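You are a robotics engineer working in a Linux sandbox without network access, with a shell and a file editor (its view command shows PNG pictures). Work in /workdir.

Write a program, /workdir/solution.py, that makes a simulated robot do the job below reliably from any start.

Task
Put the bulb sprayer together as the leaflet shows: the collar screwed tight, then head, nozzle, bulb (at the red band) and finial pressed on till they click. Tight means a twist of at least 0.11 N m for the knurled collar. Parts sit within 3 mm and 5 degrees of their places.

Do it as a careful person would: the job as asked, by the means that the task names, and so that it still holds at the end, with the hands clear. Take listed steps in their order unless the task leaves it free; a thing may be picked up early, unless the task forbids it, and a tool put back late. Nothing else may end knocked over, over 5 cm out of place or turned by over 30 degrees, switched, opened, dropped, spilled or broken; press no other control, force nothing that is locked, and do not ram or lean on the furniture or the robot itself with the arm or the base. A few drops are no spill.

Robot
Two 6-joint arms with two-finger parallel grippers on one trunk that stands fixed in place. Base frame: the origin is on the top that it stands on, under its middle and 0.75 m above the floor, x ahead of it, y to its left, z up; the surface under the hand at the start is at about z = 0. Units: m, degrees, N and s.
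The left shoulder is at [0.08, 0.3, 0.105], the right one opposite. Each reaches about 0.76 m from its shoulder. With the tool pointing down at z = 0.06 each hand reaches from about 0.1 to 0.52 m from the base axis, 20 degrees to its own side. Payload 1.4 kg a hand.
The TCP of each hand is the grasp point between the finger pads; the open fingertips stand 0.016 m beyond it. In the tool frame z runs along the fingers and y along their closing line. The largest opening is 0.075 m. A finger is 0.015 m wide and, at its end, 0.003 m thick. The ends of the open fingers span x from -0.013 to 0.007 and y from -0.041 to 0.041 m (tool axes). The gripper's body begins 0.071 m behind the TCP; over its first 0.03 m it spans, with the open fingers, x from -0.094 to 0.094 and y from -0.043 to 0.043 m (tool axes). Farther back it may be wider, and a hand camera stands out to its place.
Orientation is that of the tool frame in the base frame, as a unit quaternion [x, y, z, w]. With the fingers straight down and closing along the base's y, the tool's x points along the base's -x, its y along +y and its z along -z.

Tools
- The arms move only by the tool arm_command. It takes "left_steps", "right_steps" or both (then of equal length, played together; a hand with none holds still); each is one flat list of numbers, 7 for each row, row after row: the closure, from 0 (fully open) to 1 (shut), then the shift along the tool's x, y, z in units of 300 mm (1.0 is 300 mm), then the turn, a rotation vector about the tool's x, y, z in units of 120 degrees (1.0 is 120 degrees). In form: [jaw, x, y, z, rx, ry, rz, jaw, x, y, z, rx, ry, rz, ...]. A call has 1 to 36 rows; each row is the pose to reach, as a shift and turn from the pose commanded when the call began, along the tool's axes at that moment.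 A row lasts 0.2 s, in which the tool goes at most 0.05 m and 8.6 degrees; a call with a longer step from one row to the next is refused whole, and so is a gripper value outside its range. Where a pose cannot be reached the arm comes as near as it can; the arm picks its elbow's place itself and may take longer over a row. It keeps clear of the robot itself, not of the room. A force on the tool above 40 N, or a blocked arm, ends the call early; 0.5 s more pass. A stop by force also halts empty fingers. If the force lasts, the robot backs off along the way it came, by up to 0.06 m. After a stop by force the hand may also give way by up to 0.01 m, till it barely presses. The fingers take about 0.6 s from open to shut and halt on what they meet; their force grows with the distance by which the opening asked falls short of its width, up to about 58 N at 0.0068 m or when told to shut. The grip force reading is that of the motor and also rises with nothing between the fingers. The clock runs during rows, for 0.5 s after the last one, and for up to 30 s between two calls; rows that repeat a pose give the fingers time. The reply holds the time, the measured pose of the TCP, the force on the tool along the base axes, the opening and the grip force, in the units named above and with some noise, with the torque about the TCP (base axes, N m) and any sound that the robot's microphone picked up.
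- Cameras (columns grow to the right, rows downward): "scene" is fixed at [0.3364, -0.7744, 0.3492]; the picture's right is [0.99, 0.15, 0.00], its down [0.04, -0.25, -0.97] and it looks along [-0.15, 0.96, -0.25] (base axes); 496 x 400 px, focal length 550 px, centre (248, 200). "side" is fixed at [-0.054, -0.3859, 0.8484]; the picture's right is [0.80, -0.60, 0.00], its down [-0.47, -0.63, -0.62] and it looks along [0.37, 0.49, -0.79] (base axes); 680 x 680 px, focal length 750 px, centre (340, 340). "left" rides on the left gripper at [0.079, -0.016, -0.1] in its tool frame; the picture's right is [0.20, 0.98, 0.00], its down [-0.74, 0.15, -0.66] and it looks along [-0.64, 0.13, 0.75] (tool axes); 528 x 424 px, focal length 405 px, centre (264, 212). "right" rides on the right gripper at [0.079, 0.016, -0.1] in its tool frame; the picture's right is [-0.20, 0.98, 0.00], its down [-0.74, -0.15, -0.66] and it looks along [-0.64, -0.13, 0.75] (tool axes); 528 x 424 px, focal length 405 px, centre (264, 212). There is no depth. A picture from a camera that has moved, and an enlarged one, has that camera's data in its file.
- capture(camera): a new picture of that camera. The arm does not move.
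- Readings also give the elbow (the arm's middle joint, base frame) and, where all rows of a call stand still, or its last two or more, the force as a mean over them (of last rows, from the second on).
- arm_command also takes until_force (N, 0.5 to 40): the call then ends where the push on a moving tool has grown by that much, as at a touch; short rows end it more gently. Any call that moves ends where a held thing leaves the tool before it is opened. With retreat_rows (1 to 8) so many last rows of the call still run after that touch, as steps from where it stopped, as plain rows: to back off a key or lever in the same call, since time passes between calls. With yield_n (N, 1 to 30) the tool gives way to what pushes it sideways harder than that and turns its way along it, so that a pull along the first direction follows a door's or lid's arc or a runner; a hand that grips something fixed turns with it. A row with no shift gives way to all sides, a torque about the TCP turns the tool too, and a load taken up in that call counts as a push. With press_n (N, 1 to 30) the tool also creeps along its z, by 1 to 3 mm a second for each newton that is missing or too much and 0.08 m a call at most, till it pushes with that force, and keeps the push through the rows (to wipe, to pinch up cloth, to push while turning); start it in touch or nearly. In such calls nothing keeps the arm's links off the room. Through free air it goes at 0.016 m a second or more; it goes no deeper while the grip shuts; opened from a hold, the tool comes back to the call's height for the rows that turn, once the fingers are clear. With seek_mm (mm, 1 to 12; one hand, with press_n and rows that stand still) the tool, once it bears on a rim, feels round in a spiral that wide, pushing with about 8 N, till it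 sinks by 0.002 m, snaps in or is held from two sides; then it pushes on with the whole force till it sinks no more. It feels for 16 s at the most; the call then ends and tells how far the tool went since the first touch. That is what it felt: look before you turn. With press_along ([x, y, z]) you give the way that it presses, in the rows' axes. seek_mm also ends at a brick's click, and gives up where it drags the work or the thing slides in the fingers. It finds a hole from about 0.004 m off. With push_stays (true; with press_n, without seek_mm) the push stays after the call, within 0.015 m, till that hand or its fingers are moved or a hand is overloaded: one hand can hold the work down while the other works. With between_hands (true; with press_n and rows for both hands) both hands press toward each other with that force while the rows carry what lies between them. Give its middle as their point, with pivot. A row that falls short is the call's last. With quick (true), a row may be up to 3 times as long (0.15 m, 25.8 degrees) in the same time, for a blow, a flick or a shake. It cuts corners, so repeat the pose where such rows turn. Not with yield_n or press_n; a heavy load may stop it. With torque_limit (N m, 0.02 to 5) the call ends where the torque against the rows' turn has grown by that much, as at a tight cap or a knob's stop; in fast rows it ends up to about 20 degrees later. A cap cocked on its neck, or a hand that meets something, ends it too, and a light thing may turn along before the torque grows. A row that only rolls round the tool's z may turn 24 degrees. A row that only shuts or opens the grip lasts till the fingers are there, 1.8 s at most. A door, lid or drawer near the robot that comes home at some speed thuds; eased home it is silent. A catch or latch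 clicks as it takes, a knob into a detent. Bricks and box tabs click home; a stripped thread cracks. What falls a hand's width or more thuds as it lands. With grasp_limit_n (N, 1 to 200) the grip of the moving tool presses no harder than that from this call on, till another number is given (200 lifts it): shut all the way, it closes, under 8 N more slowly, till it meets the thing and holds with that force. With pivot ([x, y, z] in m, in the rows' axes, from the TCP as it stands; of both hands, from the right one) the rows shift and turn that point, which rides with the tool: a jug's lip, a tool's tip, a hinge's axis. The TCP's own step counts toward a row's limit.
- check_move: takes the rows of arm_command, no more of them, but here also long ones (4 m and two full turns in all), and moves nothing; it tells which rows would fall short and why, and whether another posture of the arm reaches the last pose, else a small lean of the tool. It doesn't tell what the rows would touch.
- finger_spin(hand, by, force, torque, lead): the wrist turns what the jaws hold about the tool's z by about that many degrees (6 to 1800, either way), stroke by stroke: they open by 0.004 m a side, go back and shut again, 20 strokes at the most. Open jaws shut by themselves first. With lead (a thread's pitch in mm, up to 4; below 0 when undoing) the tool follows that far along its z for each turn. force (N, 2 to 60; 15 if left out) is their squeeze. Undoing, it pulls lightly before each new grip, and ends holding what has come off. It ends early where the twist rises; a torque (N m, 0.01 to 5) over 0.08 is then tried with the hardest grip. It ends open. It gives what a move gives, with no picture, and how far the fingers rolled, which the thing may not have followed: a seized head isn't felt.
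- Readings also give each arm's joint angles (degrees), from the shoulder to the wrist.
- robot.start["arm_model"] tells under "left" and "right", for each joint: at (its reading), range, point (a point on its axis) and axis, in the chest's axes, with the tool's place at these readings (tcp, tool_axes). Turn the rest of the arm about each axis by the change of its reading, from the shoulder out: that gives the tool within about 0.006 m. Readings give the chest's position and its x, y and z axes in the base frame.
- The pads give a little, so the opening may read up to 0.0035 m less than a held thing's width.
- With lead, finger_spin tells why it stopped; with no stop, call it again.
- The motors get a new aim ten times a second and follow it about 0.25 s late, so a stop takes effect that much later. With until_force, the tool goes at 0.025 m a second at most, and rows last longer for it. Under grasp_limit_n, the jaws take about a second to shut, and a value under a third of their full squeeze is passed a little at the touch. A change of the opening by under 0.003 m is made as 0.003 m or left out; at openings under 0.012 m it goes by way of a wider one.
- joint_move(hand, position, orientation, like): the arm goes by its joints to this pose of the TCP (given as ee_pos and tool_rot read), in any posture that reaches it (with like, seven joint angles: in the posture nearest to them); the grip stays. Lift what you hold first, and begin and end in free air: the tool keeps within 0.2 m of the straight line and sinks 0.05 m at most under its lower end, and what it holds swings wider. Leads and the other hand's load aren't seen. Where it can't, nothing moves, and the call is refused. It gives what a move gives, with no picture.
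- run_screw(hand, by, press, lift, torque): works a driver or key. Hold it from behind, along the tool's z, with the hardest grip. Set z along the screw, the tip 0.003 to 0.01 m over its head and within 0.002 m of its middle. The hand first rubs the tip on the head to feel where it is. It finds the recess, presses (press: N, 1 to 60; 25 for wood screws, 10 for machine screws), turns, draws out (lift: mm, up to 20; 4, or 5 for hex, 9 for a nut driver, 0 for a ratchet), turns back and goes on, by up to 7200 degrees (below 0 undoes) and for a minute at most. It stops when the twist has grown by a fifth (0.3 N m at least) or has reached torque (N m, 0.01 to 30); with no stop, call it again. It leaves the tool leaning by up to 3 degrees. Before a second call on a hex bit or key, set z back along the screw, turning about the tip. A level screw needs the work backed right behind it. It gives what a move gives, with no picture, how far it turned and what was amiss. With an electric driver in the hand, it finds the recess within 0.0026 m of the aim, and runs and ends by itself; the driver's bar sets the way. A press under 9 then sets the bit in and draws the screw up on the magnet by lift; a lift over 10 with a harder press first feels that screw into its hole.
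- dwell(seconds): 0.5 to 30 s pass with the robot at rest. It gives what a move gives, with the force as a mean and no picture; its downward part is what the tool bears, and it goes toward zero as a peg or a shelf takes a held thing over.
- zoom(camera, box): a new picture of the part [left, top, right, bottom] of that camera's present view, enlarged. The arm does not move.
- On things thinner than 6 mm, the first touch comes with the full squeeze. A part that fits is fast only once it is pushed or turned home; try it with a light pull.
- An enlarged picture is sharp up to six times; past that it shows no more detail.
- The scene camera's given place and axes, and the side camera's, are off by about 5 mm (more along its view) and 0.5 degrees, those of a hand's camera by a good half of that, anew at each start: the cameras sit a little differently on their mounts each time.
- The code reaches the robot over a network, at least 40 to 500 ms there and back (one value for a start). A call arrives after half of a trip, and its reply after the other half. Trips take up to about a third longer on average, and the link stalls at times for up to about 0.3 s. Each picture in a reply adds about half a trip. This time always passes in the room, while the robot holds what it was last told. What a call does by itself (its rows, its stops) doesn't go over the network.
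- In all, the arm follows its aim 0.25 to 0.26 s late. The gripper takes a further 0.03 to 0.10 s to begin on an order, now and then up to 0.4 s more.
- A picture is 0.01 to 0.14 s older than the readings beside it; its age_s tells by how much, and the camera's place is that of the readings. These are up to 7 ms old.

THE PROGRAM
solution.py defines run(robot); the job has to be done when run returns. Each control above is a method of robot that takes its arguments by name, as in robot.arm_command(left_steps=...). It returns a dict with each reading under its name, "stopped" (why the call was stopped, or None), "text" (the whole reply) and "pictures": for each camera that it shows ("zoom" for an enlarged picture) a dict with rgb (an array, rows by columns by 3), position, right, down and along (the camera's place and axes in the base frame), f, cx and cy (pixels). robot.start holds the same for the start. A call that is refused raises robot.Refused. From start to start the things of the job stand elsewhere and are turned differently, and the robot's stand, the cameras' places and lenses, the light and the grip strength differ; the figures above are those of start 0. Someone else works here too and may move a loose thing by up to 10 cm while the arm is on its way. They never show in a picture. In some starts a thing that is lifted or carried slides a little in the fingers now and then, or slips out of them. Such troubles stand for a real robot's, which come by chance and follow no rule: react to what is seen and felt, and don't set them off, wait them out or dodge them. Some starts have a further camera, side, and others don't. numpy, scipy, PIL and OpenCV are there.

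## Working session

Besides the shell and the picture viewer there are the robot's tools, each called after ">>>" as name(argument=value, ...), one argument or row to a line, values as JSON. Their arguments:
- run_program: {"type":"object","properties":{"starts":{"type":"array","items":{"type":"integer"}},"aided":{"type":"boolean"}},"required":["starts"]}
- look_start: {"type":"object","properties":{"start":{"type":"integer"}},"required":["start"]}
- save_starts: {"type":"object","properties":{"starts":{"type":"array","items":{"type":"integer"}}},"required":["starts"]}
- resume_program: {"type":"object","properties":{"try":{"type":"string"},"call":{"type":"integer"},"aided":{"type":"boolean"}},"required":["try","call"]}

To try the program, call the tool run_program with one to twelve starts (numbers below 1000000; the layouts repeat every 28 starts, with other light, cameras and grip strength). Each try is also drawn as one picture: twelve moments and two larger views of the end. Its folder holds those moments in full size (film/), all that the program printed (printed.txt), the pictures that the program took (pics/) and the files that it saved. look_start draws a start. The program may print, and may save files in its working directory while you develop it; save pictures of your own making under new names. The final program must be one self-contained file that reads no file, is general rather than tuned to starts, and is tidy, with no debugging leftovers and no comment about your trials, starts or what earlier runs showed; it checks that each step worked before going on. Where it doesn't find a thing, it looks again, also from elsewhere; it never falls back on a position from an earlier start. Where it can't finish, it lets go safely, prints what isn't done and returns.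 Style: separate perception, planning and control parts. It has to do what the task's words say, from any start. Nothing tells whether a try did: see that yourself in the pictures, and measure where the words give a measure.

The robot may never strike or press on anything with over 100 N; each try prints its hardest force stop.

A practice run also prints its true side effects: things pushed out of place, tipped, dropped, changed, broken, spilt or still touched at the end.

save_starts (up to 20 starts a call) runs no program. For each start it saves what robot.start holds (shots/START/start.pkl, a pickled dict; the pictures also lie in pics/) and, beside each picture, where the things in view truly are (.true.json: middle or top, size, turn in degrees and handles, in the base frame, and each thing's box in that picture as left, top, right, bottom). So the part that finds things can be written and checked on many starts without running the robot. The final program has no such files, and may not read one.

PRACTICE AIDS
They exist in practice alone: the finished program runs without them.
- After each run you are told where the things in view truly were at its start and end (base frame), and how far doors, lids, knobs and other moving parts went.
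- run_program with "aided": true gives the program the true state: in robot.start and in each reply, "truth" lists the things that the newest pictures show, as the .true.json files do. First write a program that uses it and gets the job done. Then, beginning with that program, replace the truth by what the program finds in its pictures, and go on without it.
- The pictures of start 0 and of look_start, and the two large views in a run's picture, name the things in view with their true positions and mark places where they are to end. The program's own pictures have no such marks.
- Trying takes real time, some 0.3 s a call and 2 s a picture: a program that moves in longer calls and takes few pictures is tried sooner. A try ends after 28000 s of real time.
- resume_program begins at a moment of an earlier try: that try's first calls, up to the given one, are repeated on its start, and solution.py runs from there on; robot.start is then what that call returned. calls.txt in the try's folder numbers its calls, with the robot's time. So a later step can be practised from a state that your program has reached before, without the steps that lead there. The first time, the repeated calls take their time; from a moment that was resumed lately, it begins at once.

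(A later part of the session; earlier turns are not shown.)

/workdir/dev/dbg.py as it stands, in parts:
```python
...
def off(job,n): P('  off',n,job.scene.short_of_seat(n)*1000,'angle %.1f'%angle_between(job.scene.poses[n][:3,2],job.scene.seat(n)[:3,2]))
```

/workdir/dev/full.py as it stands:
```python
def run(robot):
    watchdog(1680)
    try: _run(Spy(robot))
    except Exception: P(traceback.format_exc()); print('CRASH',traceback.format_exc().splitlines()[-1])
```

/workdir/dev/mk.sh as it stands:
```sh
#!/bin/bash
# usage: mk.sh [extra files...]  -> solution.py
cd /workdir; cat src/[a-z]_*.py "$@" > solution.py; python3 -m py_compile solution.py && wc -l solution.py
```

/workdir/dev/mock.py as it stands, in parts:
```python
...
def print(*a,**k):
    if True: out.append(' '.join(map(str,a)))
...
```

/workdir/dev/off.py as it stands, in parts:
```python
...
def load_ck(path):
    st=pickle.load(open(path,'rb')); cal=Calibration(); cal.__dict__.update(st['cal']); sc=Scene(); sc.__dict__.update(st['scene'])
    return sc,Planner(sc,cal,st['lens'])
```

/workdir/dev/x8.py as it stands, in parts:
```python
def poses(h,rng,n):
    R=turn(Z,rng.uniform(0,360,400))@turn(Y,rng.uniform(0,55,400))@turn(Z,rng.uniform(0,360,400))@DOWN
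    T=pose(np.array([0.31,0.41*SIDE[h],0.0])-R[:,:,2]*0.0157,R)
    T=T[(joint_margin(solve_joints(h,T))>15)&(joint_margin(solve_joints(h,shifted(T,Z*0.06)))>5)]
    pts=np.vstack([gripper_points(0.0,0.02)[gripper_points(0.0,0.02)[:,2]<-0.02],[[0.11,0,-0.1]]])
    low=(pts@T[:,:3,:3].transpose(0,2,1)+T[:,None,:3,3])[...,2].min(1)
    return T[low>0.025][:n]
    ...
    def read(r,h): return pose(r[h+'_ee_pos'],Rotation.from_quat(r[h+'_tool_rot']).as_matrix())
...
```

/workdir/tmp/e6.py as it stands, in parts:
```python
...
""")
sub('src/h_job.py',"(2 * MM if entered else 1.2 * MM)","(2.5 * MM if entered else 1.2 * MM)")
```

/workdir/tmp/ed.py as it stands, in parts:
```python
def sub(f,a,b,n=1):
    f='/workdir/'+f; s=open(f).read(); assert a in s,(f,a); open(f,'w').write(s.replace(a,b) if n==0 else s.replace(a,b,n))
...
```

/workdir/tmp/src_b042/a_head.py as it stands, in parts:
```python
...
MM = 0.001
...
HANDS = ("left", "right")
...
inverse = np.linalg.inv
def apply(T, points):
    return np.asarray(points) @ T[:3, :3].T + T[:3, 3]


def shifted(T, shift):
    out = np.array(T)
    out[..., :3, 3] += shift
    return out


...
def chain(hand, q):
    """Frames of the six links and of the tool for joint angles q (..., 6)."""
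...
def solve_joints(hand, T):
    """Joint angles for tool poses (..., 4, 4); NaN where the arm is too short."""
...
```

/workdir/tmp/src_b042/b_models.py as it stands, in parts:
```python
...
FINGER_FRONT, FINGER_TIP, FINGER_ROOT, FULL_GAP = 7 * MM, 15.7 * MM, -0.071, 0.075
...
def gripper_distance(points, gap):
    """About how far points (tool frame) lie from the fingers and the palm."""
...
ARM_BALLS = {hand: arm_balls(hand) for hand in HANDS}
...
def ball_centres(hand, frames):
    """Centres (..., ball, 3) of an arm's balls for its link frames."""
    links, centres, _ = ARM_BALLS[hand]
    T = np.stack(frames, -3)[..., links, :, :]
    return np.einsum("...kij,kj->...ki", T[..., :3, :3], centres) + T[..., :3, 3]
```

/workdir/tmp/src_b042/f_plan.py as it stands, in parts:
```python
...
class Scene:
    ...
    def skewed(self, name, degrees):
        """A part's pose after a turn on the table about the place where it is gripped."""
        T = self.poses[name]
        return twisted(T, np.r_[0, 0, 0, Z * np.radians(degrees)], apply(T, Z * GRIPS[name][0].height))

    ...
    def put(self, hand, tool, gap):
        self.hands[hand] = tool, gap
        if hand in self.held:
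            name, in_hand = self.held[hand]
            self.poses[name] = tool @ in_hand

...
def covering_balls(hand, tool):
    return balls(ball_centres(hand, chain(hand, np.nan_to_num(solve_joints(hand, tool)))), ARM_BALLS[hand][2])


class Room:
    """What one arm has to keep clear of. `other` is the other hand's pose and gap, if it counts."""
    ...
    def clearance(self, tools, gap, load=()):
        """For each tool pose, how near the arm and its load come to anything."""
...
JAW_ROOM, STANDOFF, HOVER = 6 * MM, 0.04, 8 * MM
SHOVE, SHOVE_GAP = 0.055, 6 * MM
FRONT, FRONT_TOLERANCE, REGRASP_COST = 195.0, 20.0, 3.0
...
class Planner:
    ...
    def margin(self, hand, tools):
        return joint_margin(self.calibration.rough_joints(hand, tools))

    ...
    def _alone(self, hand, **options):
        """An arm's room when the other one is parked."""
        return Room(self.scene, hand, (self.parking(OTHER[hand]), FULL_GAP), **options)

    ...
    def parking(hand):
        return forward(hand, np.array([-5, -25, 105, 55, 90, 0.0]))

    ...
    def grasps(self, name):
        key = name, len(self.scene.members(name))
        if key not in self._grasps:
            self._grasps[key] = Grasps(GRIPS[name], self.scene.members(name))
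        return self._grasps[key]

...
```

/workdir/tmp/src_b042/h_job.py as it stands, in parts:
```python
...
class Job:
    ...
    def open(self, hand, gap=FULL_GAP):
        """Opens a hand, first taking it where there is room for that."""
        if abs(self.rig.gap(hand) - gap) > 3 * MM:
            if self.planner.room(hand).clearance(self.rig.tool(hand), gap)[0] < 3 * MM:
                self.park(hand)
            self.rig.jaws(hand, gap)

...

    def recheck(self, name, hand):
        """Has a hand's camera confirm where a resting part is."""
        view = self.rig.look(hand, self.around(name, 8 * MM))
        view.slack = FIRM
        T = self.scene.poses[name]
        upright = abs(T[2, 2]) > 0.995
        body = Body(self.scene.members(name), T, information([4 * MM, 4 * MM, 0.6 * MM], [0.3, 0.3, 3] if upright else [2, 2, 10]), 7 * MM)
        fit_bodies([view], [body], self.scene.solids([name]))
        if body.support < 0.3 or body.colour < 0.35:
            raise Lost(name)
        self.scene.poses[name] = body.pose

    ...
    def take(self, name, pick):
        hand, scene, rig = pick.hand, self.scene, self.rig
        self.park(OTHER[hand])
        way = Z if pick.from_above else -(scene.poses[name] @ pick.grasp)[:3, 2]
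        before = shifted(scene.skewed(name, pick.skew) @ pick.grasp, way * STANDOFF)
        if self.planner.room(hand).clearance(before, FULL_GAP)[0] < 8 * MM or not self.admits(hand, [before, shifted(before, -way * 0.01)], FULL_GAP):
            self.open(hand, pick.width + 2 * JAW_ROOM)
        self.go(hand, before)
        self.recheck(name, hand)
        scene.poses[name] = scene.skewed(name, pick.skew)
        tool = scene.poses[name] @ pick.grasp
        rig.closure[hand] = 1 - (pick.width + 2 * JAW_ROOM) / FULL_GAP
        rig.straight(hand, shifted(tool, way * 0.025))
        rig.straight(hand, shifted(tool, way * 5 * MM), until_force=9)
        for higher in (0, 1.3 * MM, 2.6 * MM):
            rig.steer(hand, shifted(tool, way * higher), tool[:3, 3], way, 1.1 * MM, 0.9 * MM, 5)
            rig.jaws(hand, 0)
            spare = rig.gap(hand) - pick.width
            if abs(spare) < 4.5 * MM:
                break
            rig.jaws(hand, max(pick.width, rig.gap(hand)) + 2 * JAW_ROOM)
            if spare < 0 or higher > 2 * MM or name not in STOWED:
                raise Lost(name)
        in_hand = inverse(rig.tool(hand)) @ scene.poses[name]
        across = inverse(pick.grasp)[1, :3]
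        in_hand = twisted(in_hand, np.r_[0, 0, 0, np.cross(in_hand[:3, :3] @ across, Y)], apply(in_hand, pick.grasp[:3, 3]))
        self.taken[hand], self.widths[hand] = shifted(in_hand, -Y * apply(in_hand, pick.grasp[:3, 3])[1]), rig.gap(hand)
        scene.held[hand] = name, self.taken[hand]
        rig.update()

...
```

```bash
cd /workdir; sed -n 1,80p src/f_plan.py; sed -n 170,211p src/f_plan.py; sed -n 351,495p src/f_plan.py; cat tmp/q12.py; cat dev/off.py
```

```text
# ======================================================================================
# Planning
# ======================================================================================

class Scene:
    """Where things are believed to be. The flacon carries the parts that are on it."""

    def __init__(self):
        self.board = None
        self.poses = {}
        self.fitted = []
        self.held = {}
        self.hands = {}

    def members(self, name):
        return [(SHAPES[name], np.eye(4))] + [(SHAPES[part], SEATS[part]) for part in self.fitted if name == "flacon"]

    def solids(self, skip=()):
        return [(shape, T @ place) for name, T in self.poses.items() if name not in skip for shape, place in self.members(name)]

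    def load(self, hand):
        """The solids that a hand carries, in its tool frame."""
        name, T = self.held.get(hand, (None, None))
        return [(shape, T @ place) for shape, place in self.members(name)] if name else []

    def holder(self, name):
        return next((hand for hand, (held, _) in self.held.items() if held == name), None)

    def seat(self, name):
        return self.poses["flacon"] @ SEATS[name]

    def short_of_seat(self, name):
        return apply(inverse(self.seat(name)), self.poses[name][:3, 3])

    def slant(self, name):
        return angle_between(self.poses[name][:3, 2], self.seat(name)[:3, 2])

    def skewed(self, name, degrees):
        """A part's pose after a turn on the table about the place where it is gripped."""
        T = self.poses[name]
        return twisted(T, np.r_[0, 0, 0, Z * np.radians(degrees)], apply(T, Z * GRIPS[name][0].height))

    def aimed(self, hand, name, short):
        """The tool pose that has a held part in line with its seat and `short` of it."""
        T, seat = self.poses[name], self.seat(name)
        return pose(apply(seat, Z * short), turn_between(T[:3, 2], seat[:3, 2]) @ T[:3, :3]) @ inverse(self.held[hand][1])

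    def stand_flacon(self, front=None):
        F = self.poses["flacon"]
        self.poses["flacon"] = pose([*F[:2, 3], BOARD_TOP], axes(Z, F[:3, 0] if front is None else front))

    def mount(self, name):
        """Counts a part to the sprayer. The head gives it its front."""
        T = self.poses.pop(name)
        self.fitted.append(name)
        self.stand_flacon(T[:3, 0] if name == "head" else None)

    def put(self, hand, tool, gap):
        self.hands[hand] = tool, gap
        if hand in self.held:
            name, in_hand = self.held[hand]
            self.poses[name] = tool @ in_hand

    def mating(self, hand, name):
        """A held part and the flacon as bodies to fit, about the place where they meet."""
        mouth = apply(self.seat(name), Z * (0 if name == "tube" else TRAVEL[name]))
        in_jaws = information([2.5 * MM, 0.6 * MM, 2.5 * MM], [0.8, 4, 0.8], self.hands[hand][0][:3, :3])
        F = self.poses["flacon"]
        F = F if self.holder("flacon") else pose(F[:3, 3], axes(Z, F[:3, 0]))
        return [Body(self.members(name), self.poses[name], in_jaws, 4 * MM, mouth, 0.09 if name == "tube" else 0.045),
                Body(self.members("flacon"), F, information([3 * MM, 3 * MM, 1.5 * MM], [0.5, 0.5, 3]), 5 * MM, mouth, 0.026)]

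    def block(self, eye, hand, tool):
        """Tells a hand's camera what of the robot may stand in its way."""
        eye.grippers = [(tool, self.hands[hand][1]), self.hands[OTHER[hand]]]
        eye.balls = np.vstack([covering_balls(hand, tool)[ARM_BALLS[hand][0] < 4], covering_balls(OTHER[hand], self.hands[OTHER[hand]][0]), MAST])
        return eye


def turn_to_front(T):
    """The turn that brings a head's red end round to face the robot, where both hands can work on it."""
    return (FRONT - np.degrees(np.arctan2(T[..., 1, 0], T[..., 0, 0])) + 180) % 360 - 180


class Grasps:
    """All the ways to hold a thing, as tool poses in its frame. Ways of one kind differ only by a turn about its axis."""

    def __init__(self, grips, members):
        skin = np.vstack([apply(T, shape.hull) for shape, T in members])
        self.tools, self.kind, self.width, self.cost, self.final = [], [], [], [], []
        for k, (grip, lean, depth) in enumerate(itertools.product(grips, np.arange(-175, 181, 5), PAD_DEPTHS)):
            R = turn(Z, grip.spins) @ turn(Y, lean) @ DOWN
            tools = pose(Z * grip.height - R[:, :, 2] * depth, R)
            tools = tools[gripper_distance((skin - tools[:, None, :3, 3]) @ R, grip.width + 1.5 * MM).min(1) > 0]
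            final = bool(grip.leans) and grip.leans[0] <= lean <= grip.leans[2]
            off_best = min(abs(lean - grip.leans[1]), abs(lean + grip.leans[1]) + 15) if final else 0
            for values, value in ((self.kind, k), (self.width, grip.width), (self.final, final),
                                  (self.cost, off_best / 25 + (depth / PAD_DEPTHS[-1]) ** 2 + 0.3 * (grip is not grips[0]))):
                values += [value] * len(tools)
            self.tools += list(tools)
        self.tools, self.kind, self.width, self.cost, self.final = map(np.array, (self.tools, self.kind, self.width, self.cost, self.final))

    def by_kind(self, costs):
        """For each way, the least cost among the ways of its kind."""
        least = np.full(self.kind.max() + 1, np.inf)
        np.minimum.at(least, self.kind, costs)
        return least[self.kind]


@dataclass
class Pick:
    """A hand, its pose in the part's frame and the width between its jaws; where to lay the part, if it can't go on
    from that grasp; and by how much the jaws will turn the part on the table as they close."""
    hand: str
    grasp: np.ndarray
    width: float
    lay: np.ndarray = None
    from_above: bool = True
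    skew: float = 0.0

    def viewpoints(self, hand, point, rate, others, count):
        """Tool poses, clear of the poses that the other hand will take, from which a hand's camera has a
        point in its picture. They are the best by `rate` (of the view's direction) and by nearness."""
        tools = self._lookouts(hand, np.tile(point, (6000, 1)), (0.15, 0.36), (10, 55))
        tools = tools[solve_joints(hand, tools)[:, 0] < 68]
        rays = point - (tools @ self.calibration.mount[hand])[:, :3, 3]
        swing = np.abs(solve_joints(hand, tools) - solve_joints(hand, self.scene.hands[hand][0])).max(1)
        tools = tools[np.argsort(-rate(unit(rays)) * (1 - 0.6 * norm(rays) - swing / 1500))]
        rooms, found = [Room(self.scene, hand, other) for other in others], []
        for first in range(0, len(tools), 150):
            some = tools[first:first + 150]
            for room in rooms:
                some = some[room.clearance(some, FULL_GAP) > 0.022] if len(some) else some
            found += list(some)
            if len(found) >= count:
                break
        return found[:count]

    def watching(self, hand, name):
        """A seating for a held part, and poses from which the other hand's camera best helps to line it up."""
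        seat, gap, options, tried = self.scene.seat(name), self.scene.hands[hand][1] + 2 * JAW_ROOM, [], []
        for seated, cost in zip(*self.seatings(hand, name)):
            if len(options) == 3 or options and cost > min(option[0] for option in options):
                break
            if any(angle_between(seated[:3, 1], T[:3, 1]) < 35 for T in tried):
                continue
            tried.append(seated)
            near, hover = (shifted(seated, seat[:3, 2] * (TRAVEL[name] + way)) for way in (2 * MM, HOVER))
            ahead = self.imagining(hand, near)
            ahead.scene.put(OTHER[hand], self.parking(OTHER[hand]), FULL_GAP)
            bodies, own = ahead.scene.mating(hand, name), ahead.eye(hand, near, slack=FIRM)
            ray = unit(bodies[0].centre - own.pose[:3, 3])
            tools = self.viewpoints(OTHER[hand], bodies[0].centre, lambda rays: ramp(norm(np.cross(rays, ray)), -0.1, 0.6),
                                    [(hover, gap), (seated, gap)], 40)
            doubts = np.array([doubt([own, ahead.eye(OTHER[hand], tool, berth=3 * MM)], bodies, seat[:3, 2]) for tool in tools])
            if tools:
                options.append((cost + doubts.min() / (0.1 * MM), seated, [tools[k] for k in np.argsort(doubts)[:12]]))
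        if not options:
            raise Failed(f"the {OTHER[hand]} hand has no view of the {name}'s seat")
        return min(options, key=lambda option: option[0])[1:]

    def imagining(self, hand, tool, gap=None):
        """A planner for the scene with a hand, and what it holds, at another pose and perhaps opened otherwise."""
        other, scene = copy.copy(self), copy.copy(self.scene)
        other.scene, scene.hands, scene.poses = scene, dict(scene.hands), dict(scene.poses)
        scene.put(hand, tool, gap or scene.hands[hand][1])
        return other

    # ---- grasps

    def grasps(self, name):
        key = name, len(self.scene.members(name))
        if key not in self._grasps:
            self._grasps[key] = Grasps(GRIPS[name], self.scene.members(name))
        return self._grasps[key]

    def costs(self, room, tools, widths, way, use=True, shut=True):
        """What it costs a hand to come to each tool pose from `way` off it, or to leave it so; infinite where it can't."""
        costs = np.full(len(tools), np.inf)
        rows = np.flatnonzero(np.broadcast_to(use, len(tools)))
        stops = np.array([shifted(tools, way * share)[rows] for share in (0, 0.5, 1)])
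        margins = self.margin(room.hand, stops.reshape(-1, 4, 4)).reshape(3, -1).min(0) if len(rows) else np.zeros(0)
        for width in np.unique(widths):
            pick = (margins > 3) & (np.broadcast_to(widths, len(tools))[rows] == width)
            clear = np.full(len(rows), room.NEAR)
            for stop, least in zip(stops, (0, 1 * MM, 3 * MM)):
                if pick.any():
                    clear[pick] = np.minimum(clear[pick], room.clearance(stop[pick], width + 2 * JAW_ROOM) - least)
                    pick &= clear > 0
            if shut and pick.any():
                pick[pick] = room.clearance(stops[0][pick], width) > 0.2 * MM
            costs[rows[pick]] = 2 * ramp(clear[pick], 2.5 * MM, 0) + ramp(clear[pick], 15 * MM, 0) + 2 * ramp(margins[pick], 15, 3) ** 2
        return costs

    def _at_rest(self, hand, name, T, use=True):
        """Cost of each way to take a resting part, or to lay it down so."""
        grasps = self.grasps(name)
        tools = T @ grasps.tools
        level, steep = np.abs(tools[:, 2, 1]), -tools[:, 2, 2]
        in_stand = name == "tube" and T[2, 2] > 0.9
        way = T[:3, 2] * (TRAVEL[name] + HOVER) if in_stand else Z * STANDOFF
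        use = use & (level < max(0.3, 0.14 + level[steep > 0.6].min(initial=1))) & (steep > 0.55)
        return self.costs(self._alone(hand, skip=[name]), tools, grasps.width, way, use) + 4 * level + 1 - steep

    def _on_seat(self, hand, name):
        """Cost of putting a part on with each way to hold it."""
        grasps, seat = self.grasps(name), self.scene.seat(name)
        room, way = Room(self.scene, hand, skip=[name]), seat[:3, 2] * (TRAVEL[name] + HOVER)
        yaws = range(0, 180, 15) if name == "head" else [0]
        return grasps.by_kind(np.min([self.costs(room, seat @ pose(0 * Z, turn(Z, yaw)) @ grasps.tools, grasps.width, way, grasps.final) for yaw in yaws], axis=0))

    def seatings(self, hand, name):
        """The tool poses in which a hand can have the part that it holds on its seat, and their costs."""
        seat, in_hand = self.scene.seat(name), self.scene.held[hand][1]
        tools = seat @ pose(0 * Z, turn(Z, np.arange(0, 360, 10 if name in BRACES else 5))) @ inverse(in_hand)
        costs = self.costs(Room(self.scene, hand), tools, self.scene.hands[hand][1], seat[:3, 2] * (TRAVEL[name] + HOVER))
        costs += np.nan_to_num(np.abs(solve_joints(hand, tools)[:, 5])) / 200
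        if name == "head":
            costs += 0.8 * (turn_to_front(tools @ in_hand) ** 2 > FRONT_TOLERANCE ** 2)
        if np.isinf(costs.min()):
            raise Failed(f"the {name} can't be put on as it is held")
        order = np.argsort(costs)[:np.isfinite(costs).sum()]
        return tools[order], costs[order]

    def bracing(self, hand, name):
        """A seating for a part that goes in from the side, and a grasp for the other hand that takes the push and sees the seat."""
        other, (frame, grip), scene = OTHER[hand], BRACES[name], self.scene
        if ("brace", name) not in self._grasps:
            self._grasps["brace", name] = Grasps([grip], [(shape, inverse(frame) @ T) for shape, T in scene.members("flacon")[-2:]])
        grasps, way = self._grasps["brace", name], scene.seat(name)[:3, 2]
        tools = scene.poses["flacon"] @ frame @ grasps.tools
        alone = self.costs(Room(scene, other, skip=[name]), tools, grasps.width, -tools[:, :3, 2] * STANDOFF, tools[:, 2, 2] < -0.2, False) + grasps.cost
        rows, gap, pairs = np.argsort(alone)[:min(np.isfinite(alone).sum(), 500)], scene.hands[hand][1] + 2 * JAW_ROOM, []
        for seated, cost in zip(*self.seatings(hand, name)):
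            clear = np.min([Room(Scene(), other, (shifted(seated, way * short), gap)).clearance(tools[rows], grip.width)
                            for short in (-3 * MM, TRAVEL[name] + HOVER)], axis=0) if len(rows) else np.zeros(0)
            total = cost + alone[rows] + 4 * ramp(clear, 15 * MM, 0) + 2 * (np.abs(tools[rows, :3, 2] @ way)) ** 2
            pairs += [(total[k], seated, rows[k]) for k in np.argsort(total)[:30:4] if clear[k] > 3 * MM]
        best = (np.inf, None, None)
        for total, seated, k in sorted(pairs, key=lambda pair: pair[0])[:30]:
            ahead = self.imagining(hand, shifted(seated, way * (TRAVEL[name] + 2 * MM)))
            ahead.scene.put(other, tools[k], grip.width)
            eyes = [ahead.eye(hand, ahead.scene.hands[hand][0], slack=FIRM), ahead.eye(other, tools[k])]
            best = min(best, (total + doubt(eyes, ahead.scene.mating(hand, name), way) / (0.1 * MM), seated, k), key=lambda option: option[0])
        if best[1] is None:
            raise Failed(f"no way to hold the sprayer against the {name}")
        return best[1], Pick(other, frame @ grasps.tools[best[2]], grip.width, from_above=False)

    def stroke(self, hand, height, width, yaws):
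        """The longest run of upright tool poses about the flacon's axis, through some of these yaws, that a hand can follow."""
        T = self.scene.poses["flacon"]
        tools = pose(apply(T, Z * height), turn(Z, yaws) @ DOWN)
        fine = (self.margin(hand, tools) > 6) & (Room(self.scene, hand, skip=["flacon"]).clearance(tools, width + 2 * JAW_ROOM) > 5 * MM)
        fine[1:] &= np.abs(np.diff(solve_joints(hand, tools)[:, 5])) < 30
        runs = [list(run) for good, run in itertools.groupby(range(len(tools)), lambda k: fine[k]) if good]
        return tools[max(runs, key=len, default=[])]

    def swivel(self, hand, goal):
        """Poses that turn an upright hand on the spot to a goal, the way round that its wrist can go."""
        start = self.scene.hands[hand][0]
        swing = solve_joints(hand, goal) - solve_joints(hand, start)
        yaw = SIDE[hand] * (swing[5] - swing[0])
        steps = np.linspace(yaw, 0, 2 + int(abs(yaw) / 7.5))
        return pose(goal[:3, 3], turn(Z, -steps) @ goal[:3, :3])

exec(open('/workdir/dev/off.py').read())
np.set_printoptions(precision=2)
sc,pl=load_ck('runs/037_start59/ck_fitbulb.pkl')
for h in HANDS: sc.put(h,pl.parking(h),FULL_GAP)
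t=time.time(); L=list(pl.shoves('finial')); print(len(L),time.time()-t)
for h,T,w in L[:25]+L[25::10]: print(h,w[:2]*1000,T[:3,2],T[:3,0],solve_joints(h,T).round(),(pl._alone(h).clearance(T,SHOVE_GAP)*1000))
# offline helpers
import os,sys,glob,pickle,json,time
os.environ.setdefault('OPENBLAS_NUM_THREADS','1')
for f in sorted(glob.glob('/workdir/src/[a-z]_*.py')): exec(compile(open(f).read(),f,'exec'))
np.set_printoptions(precision=4,suppress=True,linewidth=170)
def oldviews(run):
    L=pickle.load(open(run+'/log.pkl','rb')); V=[]; last={}; way={}
    for e in L:
        h=e['cam']; p=e['pic']; G=pose(p['position'],axes(p['along'],np.asarray(p['right']))); v=View(p,G,None); v.given=G; v.hand=h; q=solve_joints(h,v.given@inverse(camera_mount(h)))
        w=way.get(h,np.zeros(6)); d=q-last.get(h,q); w=np.where(np.abs(d)>0.5,np.sign(d),w); way[h]=w; last[h]=q
        v.state=ArmState(h,q,w,e['st'][h+'_finger_gap']); v.tag=e['tag']; v.truth=e['st'].get('truth'); V.append(v)
    return V
def draw(view,bodies,others=(),k=1):
    im=cv2.resize(view.rgb,None,fx=k,fy=k,interpolation=cv2.INTER_CUBIC); solids=[s for b in bodies for s in b.solids()]+list(others)
    for b,c in zip(bodies,[(0,255,0),(0,255,255),(255,0,255),(255,255,0)]*5):
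        o=Outline(view,b,solids,160)
        for u in (o.pixels+0.5)*k-0.5: cv2.circle(im,tuple(int(x) for x in np.rint(u*16)),14,c,-1,cv2.LINE_AA,4)
    return im
def sheet(ims,cols,w=None,out='/workdir/tmp/a.png'):
    if w: ims=[cv2.resize(i,(w,int(w*424/528)),interpolation=cv2.INTER_AREA) for i in ims]
    ims=list(ims)
    while len(ims)%cols: ims.append(ims[0]*0)
    cv2.imwrite(out,np.vstack([np.hstack(ims[i:i+cols]) for i in range(0,len(ims),cols)])[:,:,::-1])
def label(im,t): cv2.putText(im,t,(3,20),0,0.6,(0,0,0),4); cv2.putText(im,t,(3,20),0,0.6,(255,255,0),1); return im
def loadviews(path):
    V=[]
    for d in pickle.load(open(path,'rb')):
        v=View(dict(rgb=d['rgb'],f=d['f'],cx=d['middle'][0]+0.5,cy=d['middle'][1]+0.5),d['pose'],ArmState(**d['state'])); v.grippers=d['grippers']; v.balls=d['balls']; V.append(v)
    return V
def load_ck(path):
    st=pickle.load(open(path,'rb')); cal=Calibration(); cal.__dict__.update(st['cal']); sc=Scene(); sc.__dict__.update(st['scene'])
    return sc,Planner(sc,cal,st['lens'])
```

```bash
cd /workdir; cat > tmp/q13.py <<'E'
exec(open('/workdir/dev/off.py').read())
np.set_printoptions(precision=2)
sc,pl=load_ck('runs/037_start59/ck_fitbulb.pkl')
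for h in HANDS: sc.put(h,pl.parking(h),FULL_GAP)
T=sc.poses['finial']; print(T, sc.board[:3,3]); g=pl.grasps('finial')
for skew in (0,20,-20,35,-35):
  tools=sc.skewed('finial',skew)@g.tools
  level,steep=np.abs(tools[:,2,1]),-tools[:,2,2]
  for lim in (0.55,0.35,0.15):
    use=(level<0.3)&(steep>lim); m=pl.margin('right',tools[use]); m2=pl.margin('right',shifted(tools[use],Z*STANDOFF))
    ok=(m>3)&(m2>3)
    c=pl._alone('right',skip=['finial']).clearance(tools[use][ok],0.029) if ok.any() else np.zeros(0)
    c0=Room(sc,'right',None,skip=['finial']).clearance(tools[use][ok],0.029) if ok.any() else np.zeros(0)
    print(skew,lim,use.sum(),ok.sum(),'clear',np.sort(c)[::-1][:3]*1000,'without left arm',np.sort(c0)[::-1][:3]*1000, steep[use][ok].max() if ok.any() else None)
E
timeout 100 python3 tmp/q13.py
```

```text
[[-0.94  0.05  0.34  0.13]
 [ 0.34  0.15  0.93  0.27]
 [ 0.    0.99 -0.16  0.01]
 [ 0.    0.    0.    1.  ]] [0.27 0.04 0.01]
0 0.55 670 70 clear [-8.47 -9.24 -9.88] without left arm [2.25 1.91 1.62] 0.831344629571686
0 0.35 820 110 clear [-8.47 -9.24 -9.88] without left arm [2.25 1.91 1.62] 0.831344629571686
0 0.15 990 155 clear [-8.47 -9.24 -9.88] without left arm [2.25 1.91 1.62] 0.831344629571686
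20 0.55 670 74 clear [-2.65 -3.05 -3.77] without left arm [2.64 2.25 1.91] 0.8571672835590871
20 0.35 820 114 clear [-2.65 -3.05 -3.77] without left arm [2.64 2.25 1.91] 0.8571672835590871
20 0.15 990 159 clear [-2.65 -3.05 -3.77] without left arm [2.64 2.25 1.91] 0.8571672835590871
-20 0.55 670 65 clear [-19.71 -19.79 -19.79] without left arm [2.25 1.91 1.62] 0.8711811655642491
-20 0.35 820 105 clear [-19.32 -19.57 -19.71] without left arm [2.25 1.91 1.62] 0.8711811655642491
-20 0.15 990 150 clear [-19.32 -19.57 -19.71] without left arm [2.25 1.91 1.62] 0.8711811655642491
35 0.55 670 65 clear [-2.54 -3.68 -4.7 ] without left arm [2.25 1.91 0.88] 0.8314280018928555
35 0.35 820 105 clear [-2.54 -3.68 -4.7 ] without left arm [2.25 1.91 0.88] 0.8314280018928555
35 0.15 990 150 clear [-2.54 -3.68 -4.7 ] without left arm [2.25 1.91 0.88] 0.8314280018928555
-35 0.55 670 45 clear [-29.08 -29.08 -29.08] without left arm [ 1.62  0.44 -0.6 ] 0.8711811655642492
-35 0.35 820 85 clear [-29.08 -29.08 -29.08] without left arm [ 1.62  0.44 -0.6 ] 0.8711811655642492
-35 0.15 990 130 clear [-29.08 -29.08 -29.08] without left arm [ 1.62  0.44 -0.6 ] 0.8711811655642492
```

```bash
cd /workdir; cat > tmp/q13.py <<'E'
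exec(open('/workdir/dev/off.py').read())
np.set_printoptions(precision=1)
sc,pl=load_ck('runs/037_start59/ck_fitbulb.pkl')
for h in HANDS: sc.put(h,pl.parking(h),FULL_GAP)
T=sc.poses['finial']; g=pl.grasps('finial')
B=covering_balls('left',pl.parking('left')); print((B[:8]*1000))
for skew in (0,20,35):
    tools=sc.skewed('finial',skew)@g.tools
    level,steep=np.abs(tools[:,2,1]),-tools[:,2,2]
    tools=tools[(level<0.3)&(steep>0.5)]
    tools=tools[(pl.margin('right',tools)>3)&(pl.margin('right',shifted(tools,Z*STANDOFF))>3)]
    tools=tools[Room(sc,'right',None,skip=['finial']).clearance(tools,0.029)>0]
    c=pl._alone('right',skip=['finial']).clearance(tools,0.029)
    for k in np.argsort(-c)[:3]:
        Tt=tools[k]; cen=ball_centres('right',chain('right',solve_joints('right',Tt))); rad=ARM_BALLS['right'][2]
        d=cdist(cen,B[:,:3])-rad[:,None]-B[:,3]; dh=gripper_distance(apply(inverse(Tt),B[:,:3]),0.029)-B[:,3]
        print(skew,'%.1f'%(c[k]*1000),'z',Tt[:3,2]*10,'x',Tt[:3,0]*10,solve_joints('right',Tt),'hand',dh[:4]*1000,'arm',d.min(0)[:4]*1000,d.argmin(0)[:4])
E
timeout 100 python3 tmp/q13.py
```

```text
[[ 60.  300.   35.   44. ]
 [ 70.  300.9  95.   52. ]
 [ 54.7 299.5 159.4  43. ]
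 [ 33.2 297.7 205.6  43. ]
 [ 11.7 295.8 251.8  43. ]
 [ -9.8 293.9 298.   43. ]
 [-31.2 292.  344.3  43. ]
 [-30.6 292.1 369.8  55. ]]
0 -32.6 z [ 2.4  6.8 -6.9] x [-2.4 -6.5 -7.2] [ 85.3  43.   79.5  12.5 100.8  10.7] hand [  7.8 -32.6  -7.4  36.5] arm [38.6 -5.2 15.5 15.8] [17 17 14 14]
0 -33.0 z [ 2.4  6.8 -6.9] x [-2.4 -6.5 -7.2] [ 85.2  43.3  79.2  12.5 100.8  10.6] hand [  6.4 -33.   -6.6  37.6] arm [37.4 -6.2 14.4 15.3] [17 17 14 14]
0 -33.3 z [ 2.2  6.2 -7.5] x [-2.6 -7.1 -6.6] [84.8 46.5 70.5 23.  99.6 11.2] hand [  6.9 -33.3  -3.3  40.5] arm [38.4 -8.9 10.2 10. ] [17 17 14 14]
20 -25.0 z [-0.   7.2 -6.9] x [ 0.  -6.9 -7.2] [81.3 42.5 80.6 11.3 83.6 -6.2] hand [ 13.4 -25.   -5.3  36.6] arm [49.3  7.6 31.4 48.7] [17 17 17 14]
20 -26.4 z [-0.   7.2 -6.9] x [ 0.  -6.9 -7.2] [81.3 42.8 80.2 11.3 83.7 -6.1] hand [ 12.9 -26.4  -5.3  37.2] arm [47.9  6.5 31.1 48. ] [17 17 17 14]
20 -29.8 z [-0.   6.6 -7.5] x [ 0.  -7.5 -6.6] [81.5 46.  71.5 21.9 84.4 -6.5] hand [ 12.4 -29.8  -9.   35.2] arm [47.1  2.  24.3 40.2] [17 17 17 14]
35 -24.8 z [-1.7  6.3 -7.5] x [ 2.  -7.3 -6.6] [ 79.1  48.2  67.   26.8  73.3 -20.2] hand [ 13.6 -24.8  -6.5  36.2] arm [52.9  8.9 31.8 60.3] [17 17 17 14]
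35 -26.4 z [-1.7  6.3 -7.5] x [ 2.  -7.3 -6.6] [ 79.2  48.6  66.7  26.8  73.3 -20.1] hand [ 13.  -26.4  -6.5  36.7] arm [51.4  7.7 31.5 59.6] [17 17 17 14]
35 -31.3 z [-1.5  5.7 -8.1] x [ 2.1 -7.8 -5.9] [ 79.8  53.1  55.8  37.8  75.5 -20.9] hand [ 12.  -31.3 -12.2  33.6] arm [49.5  2.3 24.  51.5] [17 17 17 14]
```

View /workdir/runs/041_start3/film.png

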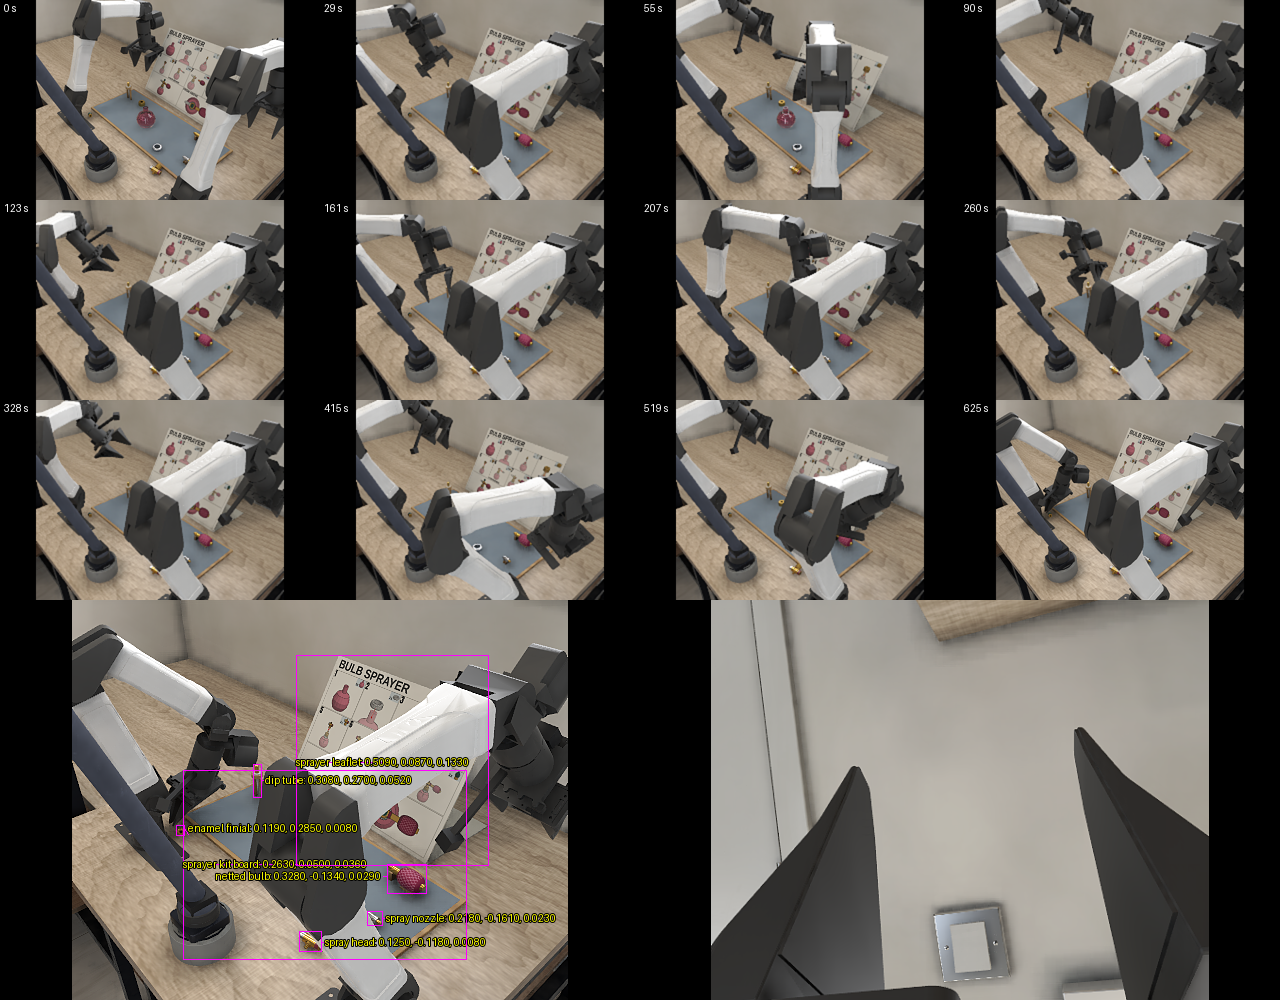

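```bash
cd /workdir; python3 - <<'E'
import sys; sys.path.insert(0,'tmp')
from ed import *
sub('src/h_job.py','''    def recheck(self, name, hand):
        """Has a hand's camera confirm where a resting part is."""''','''    def recheck(self, name, hand, support=0.3):
        """Has a hand's camera confirm where a resting part is, by at least that share of its outline."""''')
sub('src/h_job.py','if body.support < 0.3 or body.colour < 0.35:','if body.support < support or body.colour < 0.35:')
sub('src/h_job.py','''        self.recheck(name, hand)
        first = shifted(first,''','''        self.recheck(name, hand, support=0.15)
        first = shifted(first,''')
sub('src/f_plan.py','SHOVE, SHOVE_GAP = 0.055, 6 * MM','SHOVE, SHOVE_GAP = 0.07, 9 * MM')
E
timeout 100 python3 tmp/q12.py | head -30; awk '{l=length($0); if(l>120)a++; if(l>130)b++; if(l>140)c++; if(l>150)d++} END{print a,b,c,d}' src/*.py; python3 -m pyflakes --version; python3 -m black --version
```

```text
39 2.338834524154663
left [ -2.1  -77.97] [-0.28 -0.01 -0.96] [-0.75 -0.63  0.23] [-13. -13. 145.  64.  93.  26.] [4.06]
left [ -2.1  -77.97] [-0.29  0.11 -0.95] [-0.87 -0.44  0.21] [ -2. -12. 145.  64.  97.  24.] [3.86]
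left [ -2.1  -77.97] [-0.36 -0.15 -0.92] [-0.74 -0.55  0.38] [-19.  -3. 142.  65.  89.  16.] [4.02]
left [ -2.1  -77.97] [-0.34 -0.28 -0.9 ] [-0.61 -0.66  0.44] [-29.  -1. 142.  65.  85.  17.] [3.91]
left [ -2.1  -77.97] [-0.15  0.32 -0.94] [-0.95 -0.3   0.05] [ 14. -18. 148.  64. 106.  33.] [2.89]
left [ -2.1  -77.97] [-0.19  0.3  -0.94] [-0.95 -0.3   0.1 ] [ 12. -16. 147.  64. 104.  31.] [3.61]
left [ -2.1  -77.97] [-0.37  0.   -0.93] [-0.77 -0.55  0.31] [-10.  -6. 142.  65.  94.  24.] [3.55]
left [ -2.1  -77.97] [-0.23  0.15 -0.96] [-0.92 -0.37  0.17] [  1. -15. 146.  63.  98.  23.] [1.66]
left [ -2.1  -77.97] [-0.37  0.02 -0.93] [-0.75 -0.6   0.29] [-10.  -6. 143.  65.  95.  28.] [3.41]
left [ -2.1  -77.97] [-0.38  0.02 -0.92] [-0.75 -0.6   0.3 ] [-10.  -6. 142.  65.  95.  27.] [3.38]
left [ -2.1  -77.97] [-0.11  0.4  -0.91] [-0.93 -0.36 -0.05] [ 19. -19. 148.  65. 110.  44.] [2.86]
left [ -2.1  -77.97] [-0.14  0.41 -0.9 ] [-0.91 -0.41 -0.04] [ 19. -17. 147.  66. 110.  46.] [2.65]
left [ -2.1  -77.97] [-0.18  0.42 -0.89] [-0.94 -0.35  0.02] [ 20. -12. 146.  66. 110.  43.] [2.65]
left [ -2.1  -77.97] [-0.19  0.34 -0.92] [-0.96 -0.24  0.1 ] [ 16. -14. 146.  64. 106.  31.] [1.94]
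left [ -2.1  -77.97] [-0.38 -0.01 -0.92] [-0.48 -0.85  0.21] [-16.  -8. 143.  66.  96.  44.] [3.22]
left [ -2.1  -77.97] [-0.36 -0.23 -0.9 ] [-0.39 -0.84  0.38] [-29.  -3. 142.  66.  88.  33.] [3.21]
left [ -2.1  -77.97] [-0.36  0.08 -0.93] [-0.52 -0.84  0.13] [-11. -11. 144.  67.  98.  48.] [3.45]
left [ -2.1  -77.97] [-0.38  0.13 -0.92] [-0.64 -0.75  0.16] [ -6.  -8. 143.  67. 100.  44.] [3.09]
left [ -2.1  -77.97] [-0.38 -0.29 -0.88] [-0.67 -0.56  0.48] [-26.   2. 140.  66.  85.  12.] [1.2]
left [ -2.1  -77.97] [-0.44  0.15 -0.89] [-0.33 -0.94 -0.  ] [ -7.  -8. 143.  70. 102.  66.] [3.32]
left [ -2.1  -77.97] [-0.46  0.17 -0.87] [-0.39 -0.92  0.02] [ -6.  -5. 142.  70. 103.  64.] [3.01]
left [ 2.1  77.97] [-0.36  0.04 -0.93] [-0.4   0.9   0.19] [ 30.  -7. 141.  65.  81. -35.] [3.38]
left [ 2.1  77.97] [-0.37 -0.16 -0.91] [-0.4   0.92  0.01] [ 20. -11. 143.  66.  74. -49.] [3.63]
left [ 2.1  77.97] [-0.38  0.04 -0.92] [-0.16  0.98  0.11] [ 33.  -7. 142.  66.  80. -49.] [3.38]
left [ 2.1  77.97] [-0.36  0.22 -0.91] [-0.23  0.92  0.31] [ 40.  -0. 139.  66.  86. -34.] [3.]
left [ 2.1  77.97] [-0.41  0.04 -0.91] [-0.05  1.    0.07] [ 33.  -7. 141.  67.  79. -55.] [3.32]
left [-40.8  -66.48] [-0.34  0.24 -0.91] [-0.61 -0.79  0.02] [  2.  -8. 142.  67. 104.  56.] [3.52]
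133 65 26 5
python3.13: No module named pyflakes
python3.13: No module named black
```

```bash
cd /workdir; sed -i 's/watchdog(1680)/watchdog(1600)/' dev/full.py; dev/mk.sh dev/dbg.py dev/x9.py dev/full.py
```

```text
2509 solution.py
```

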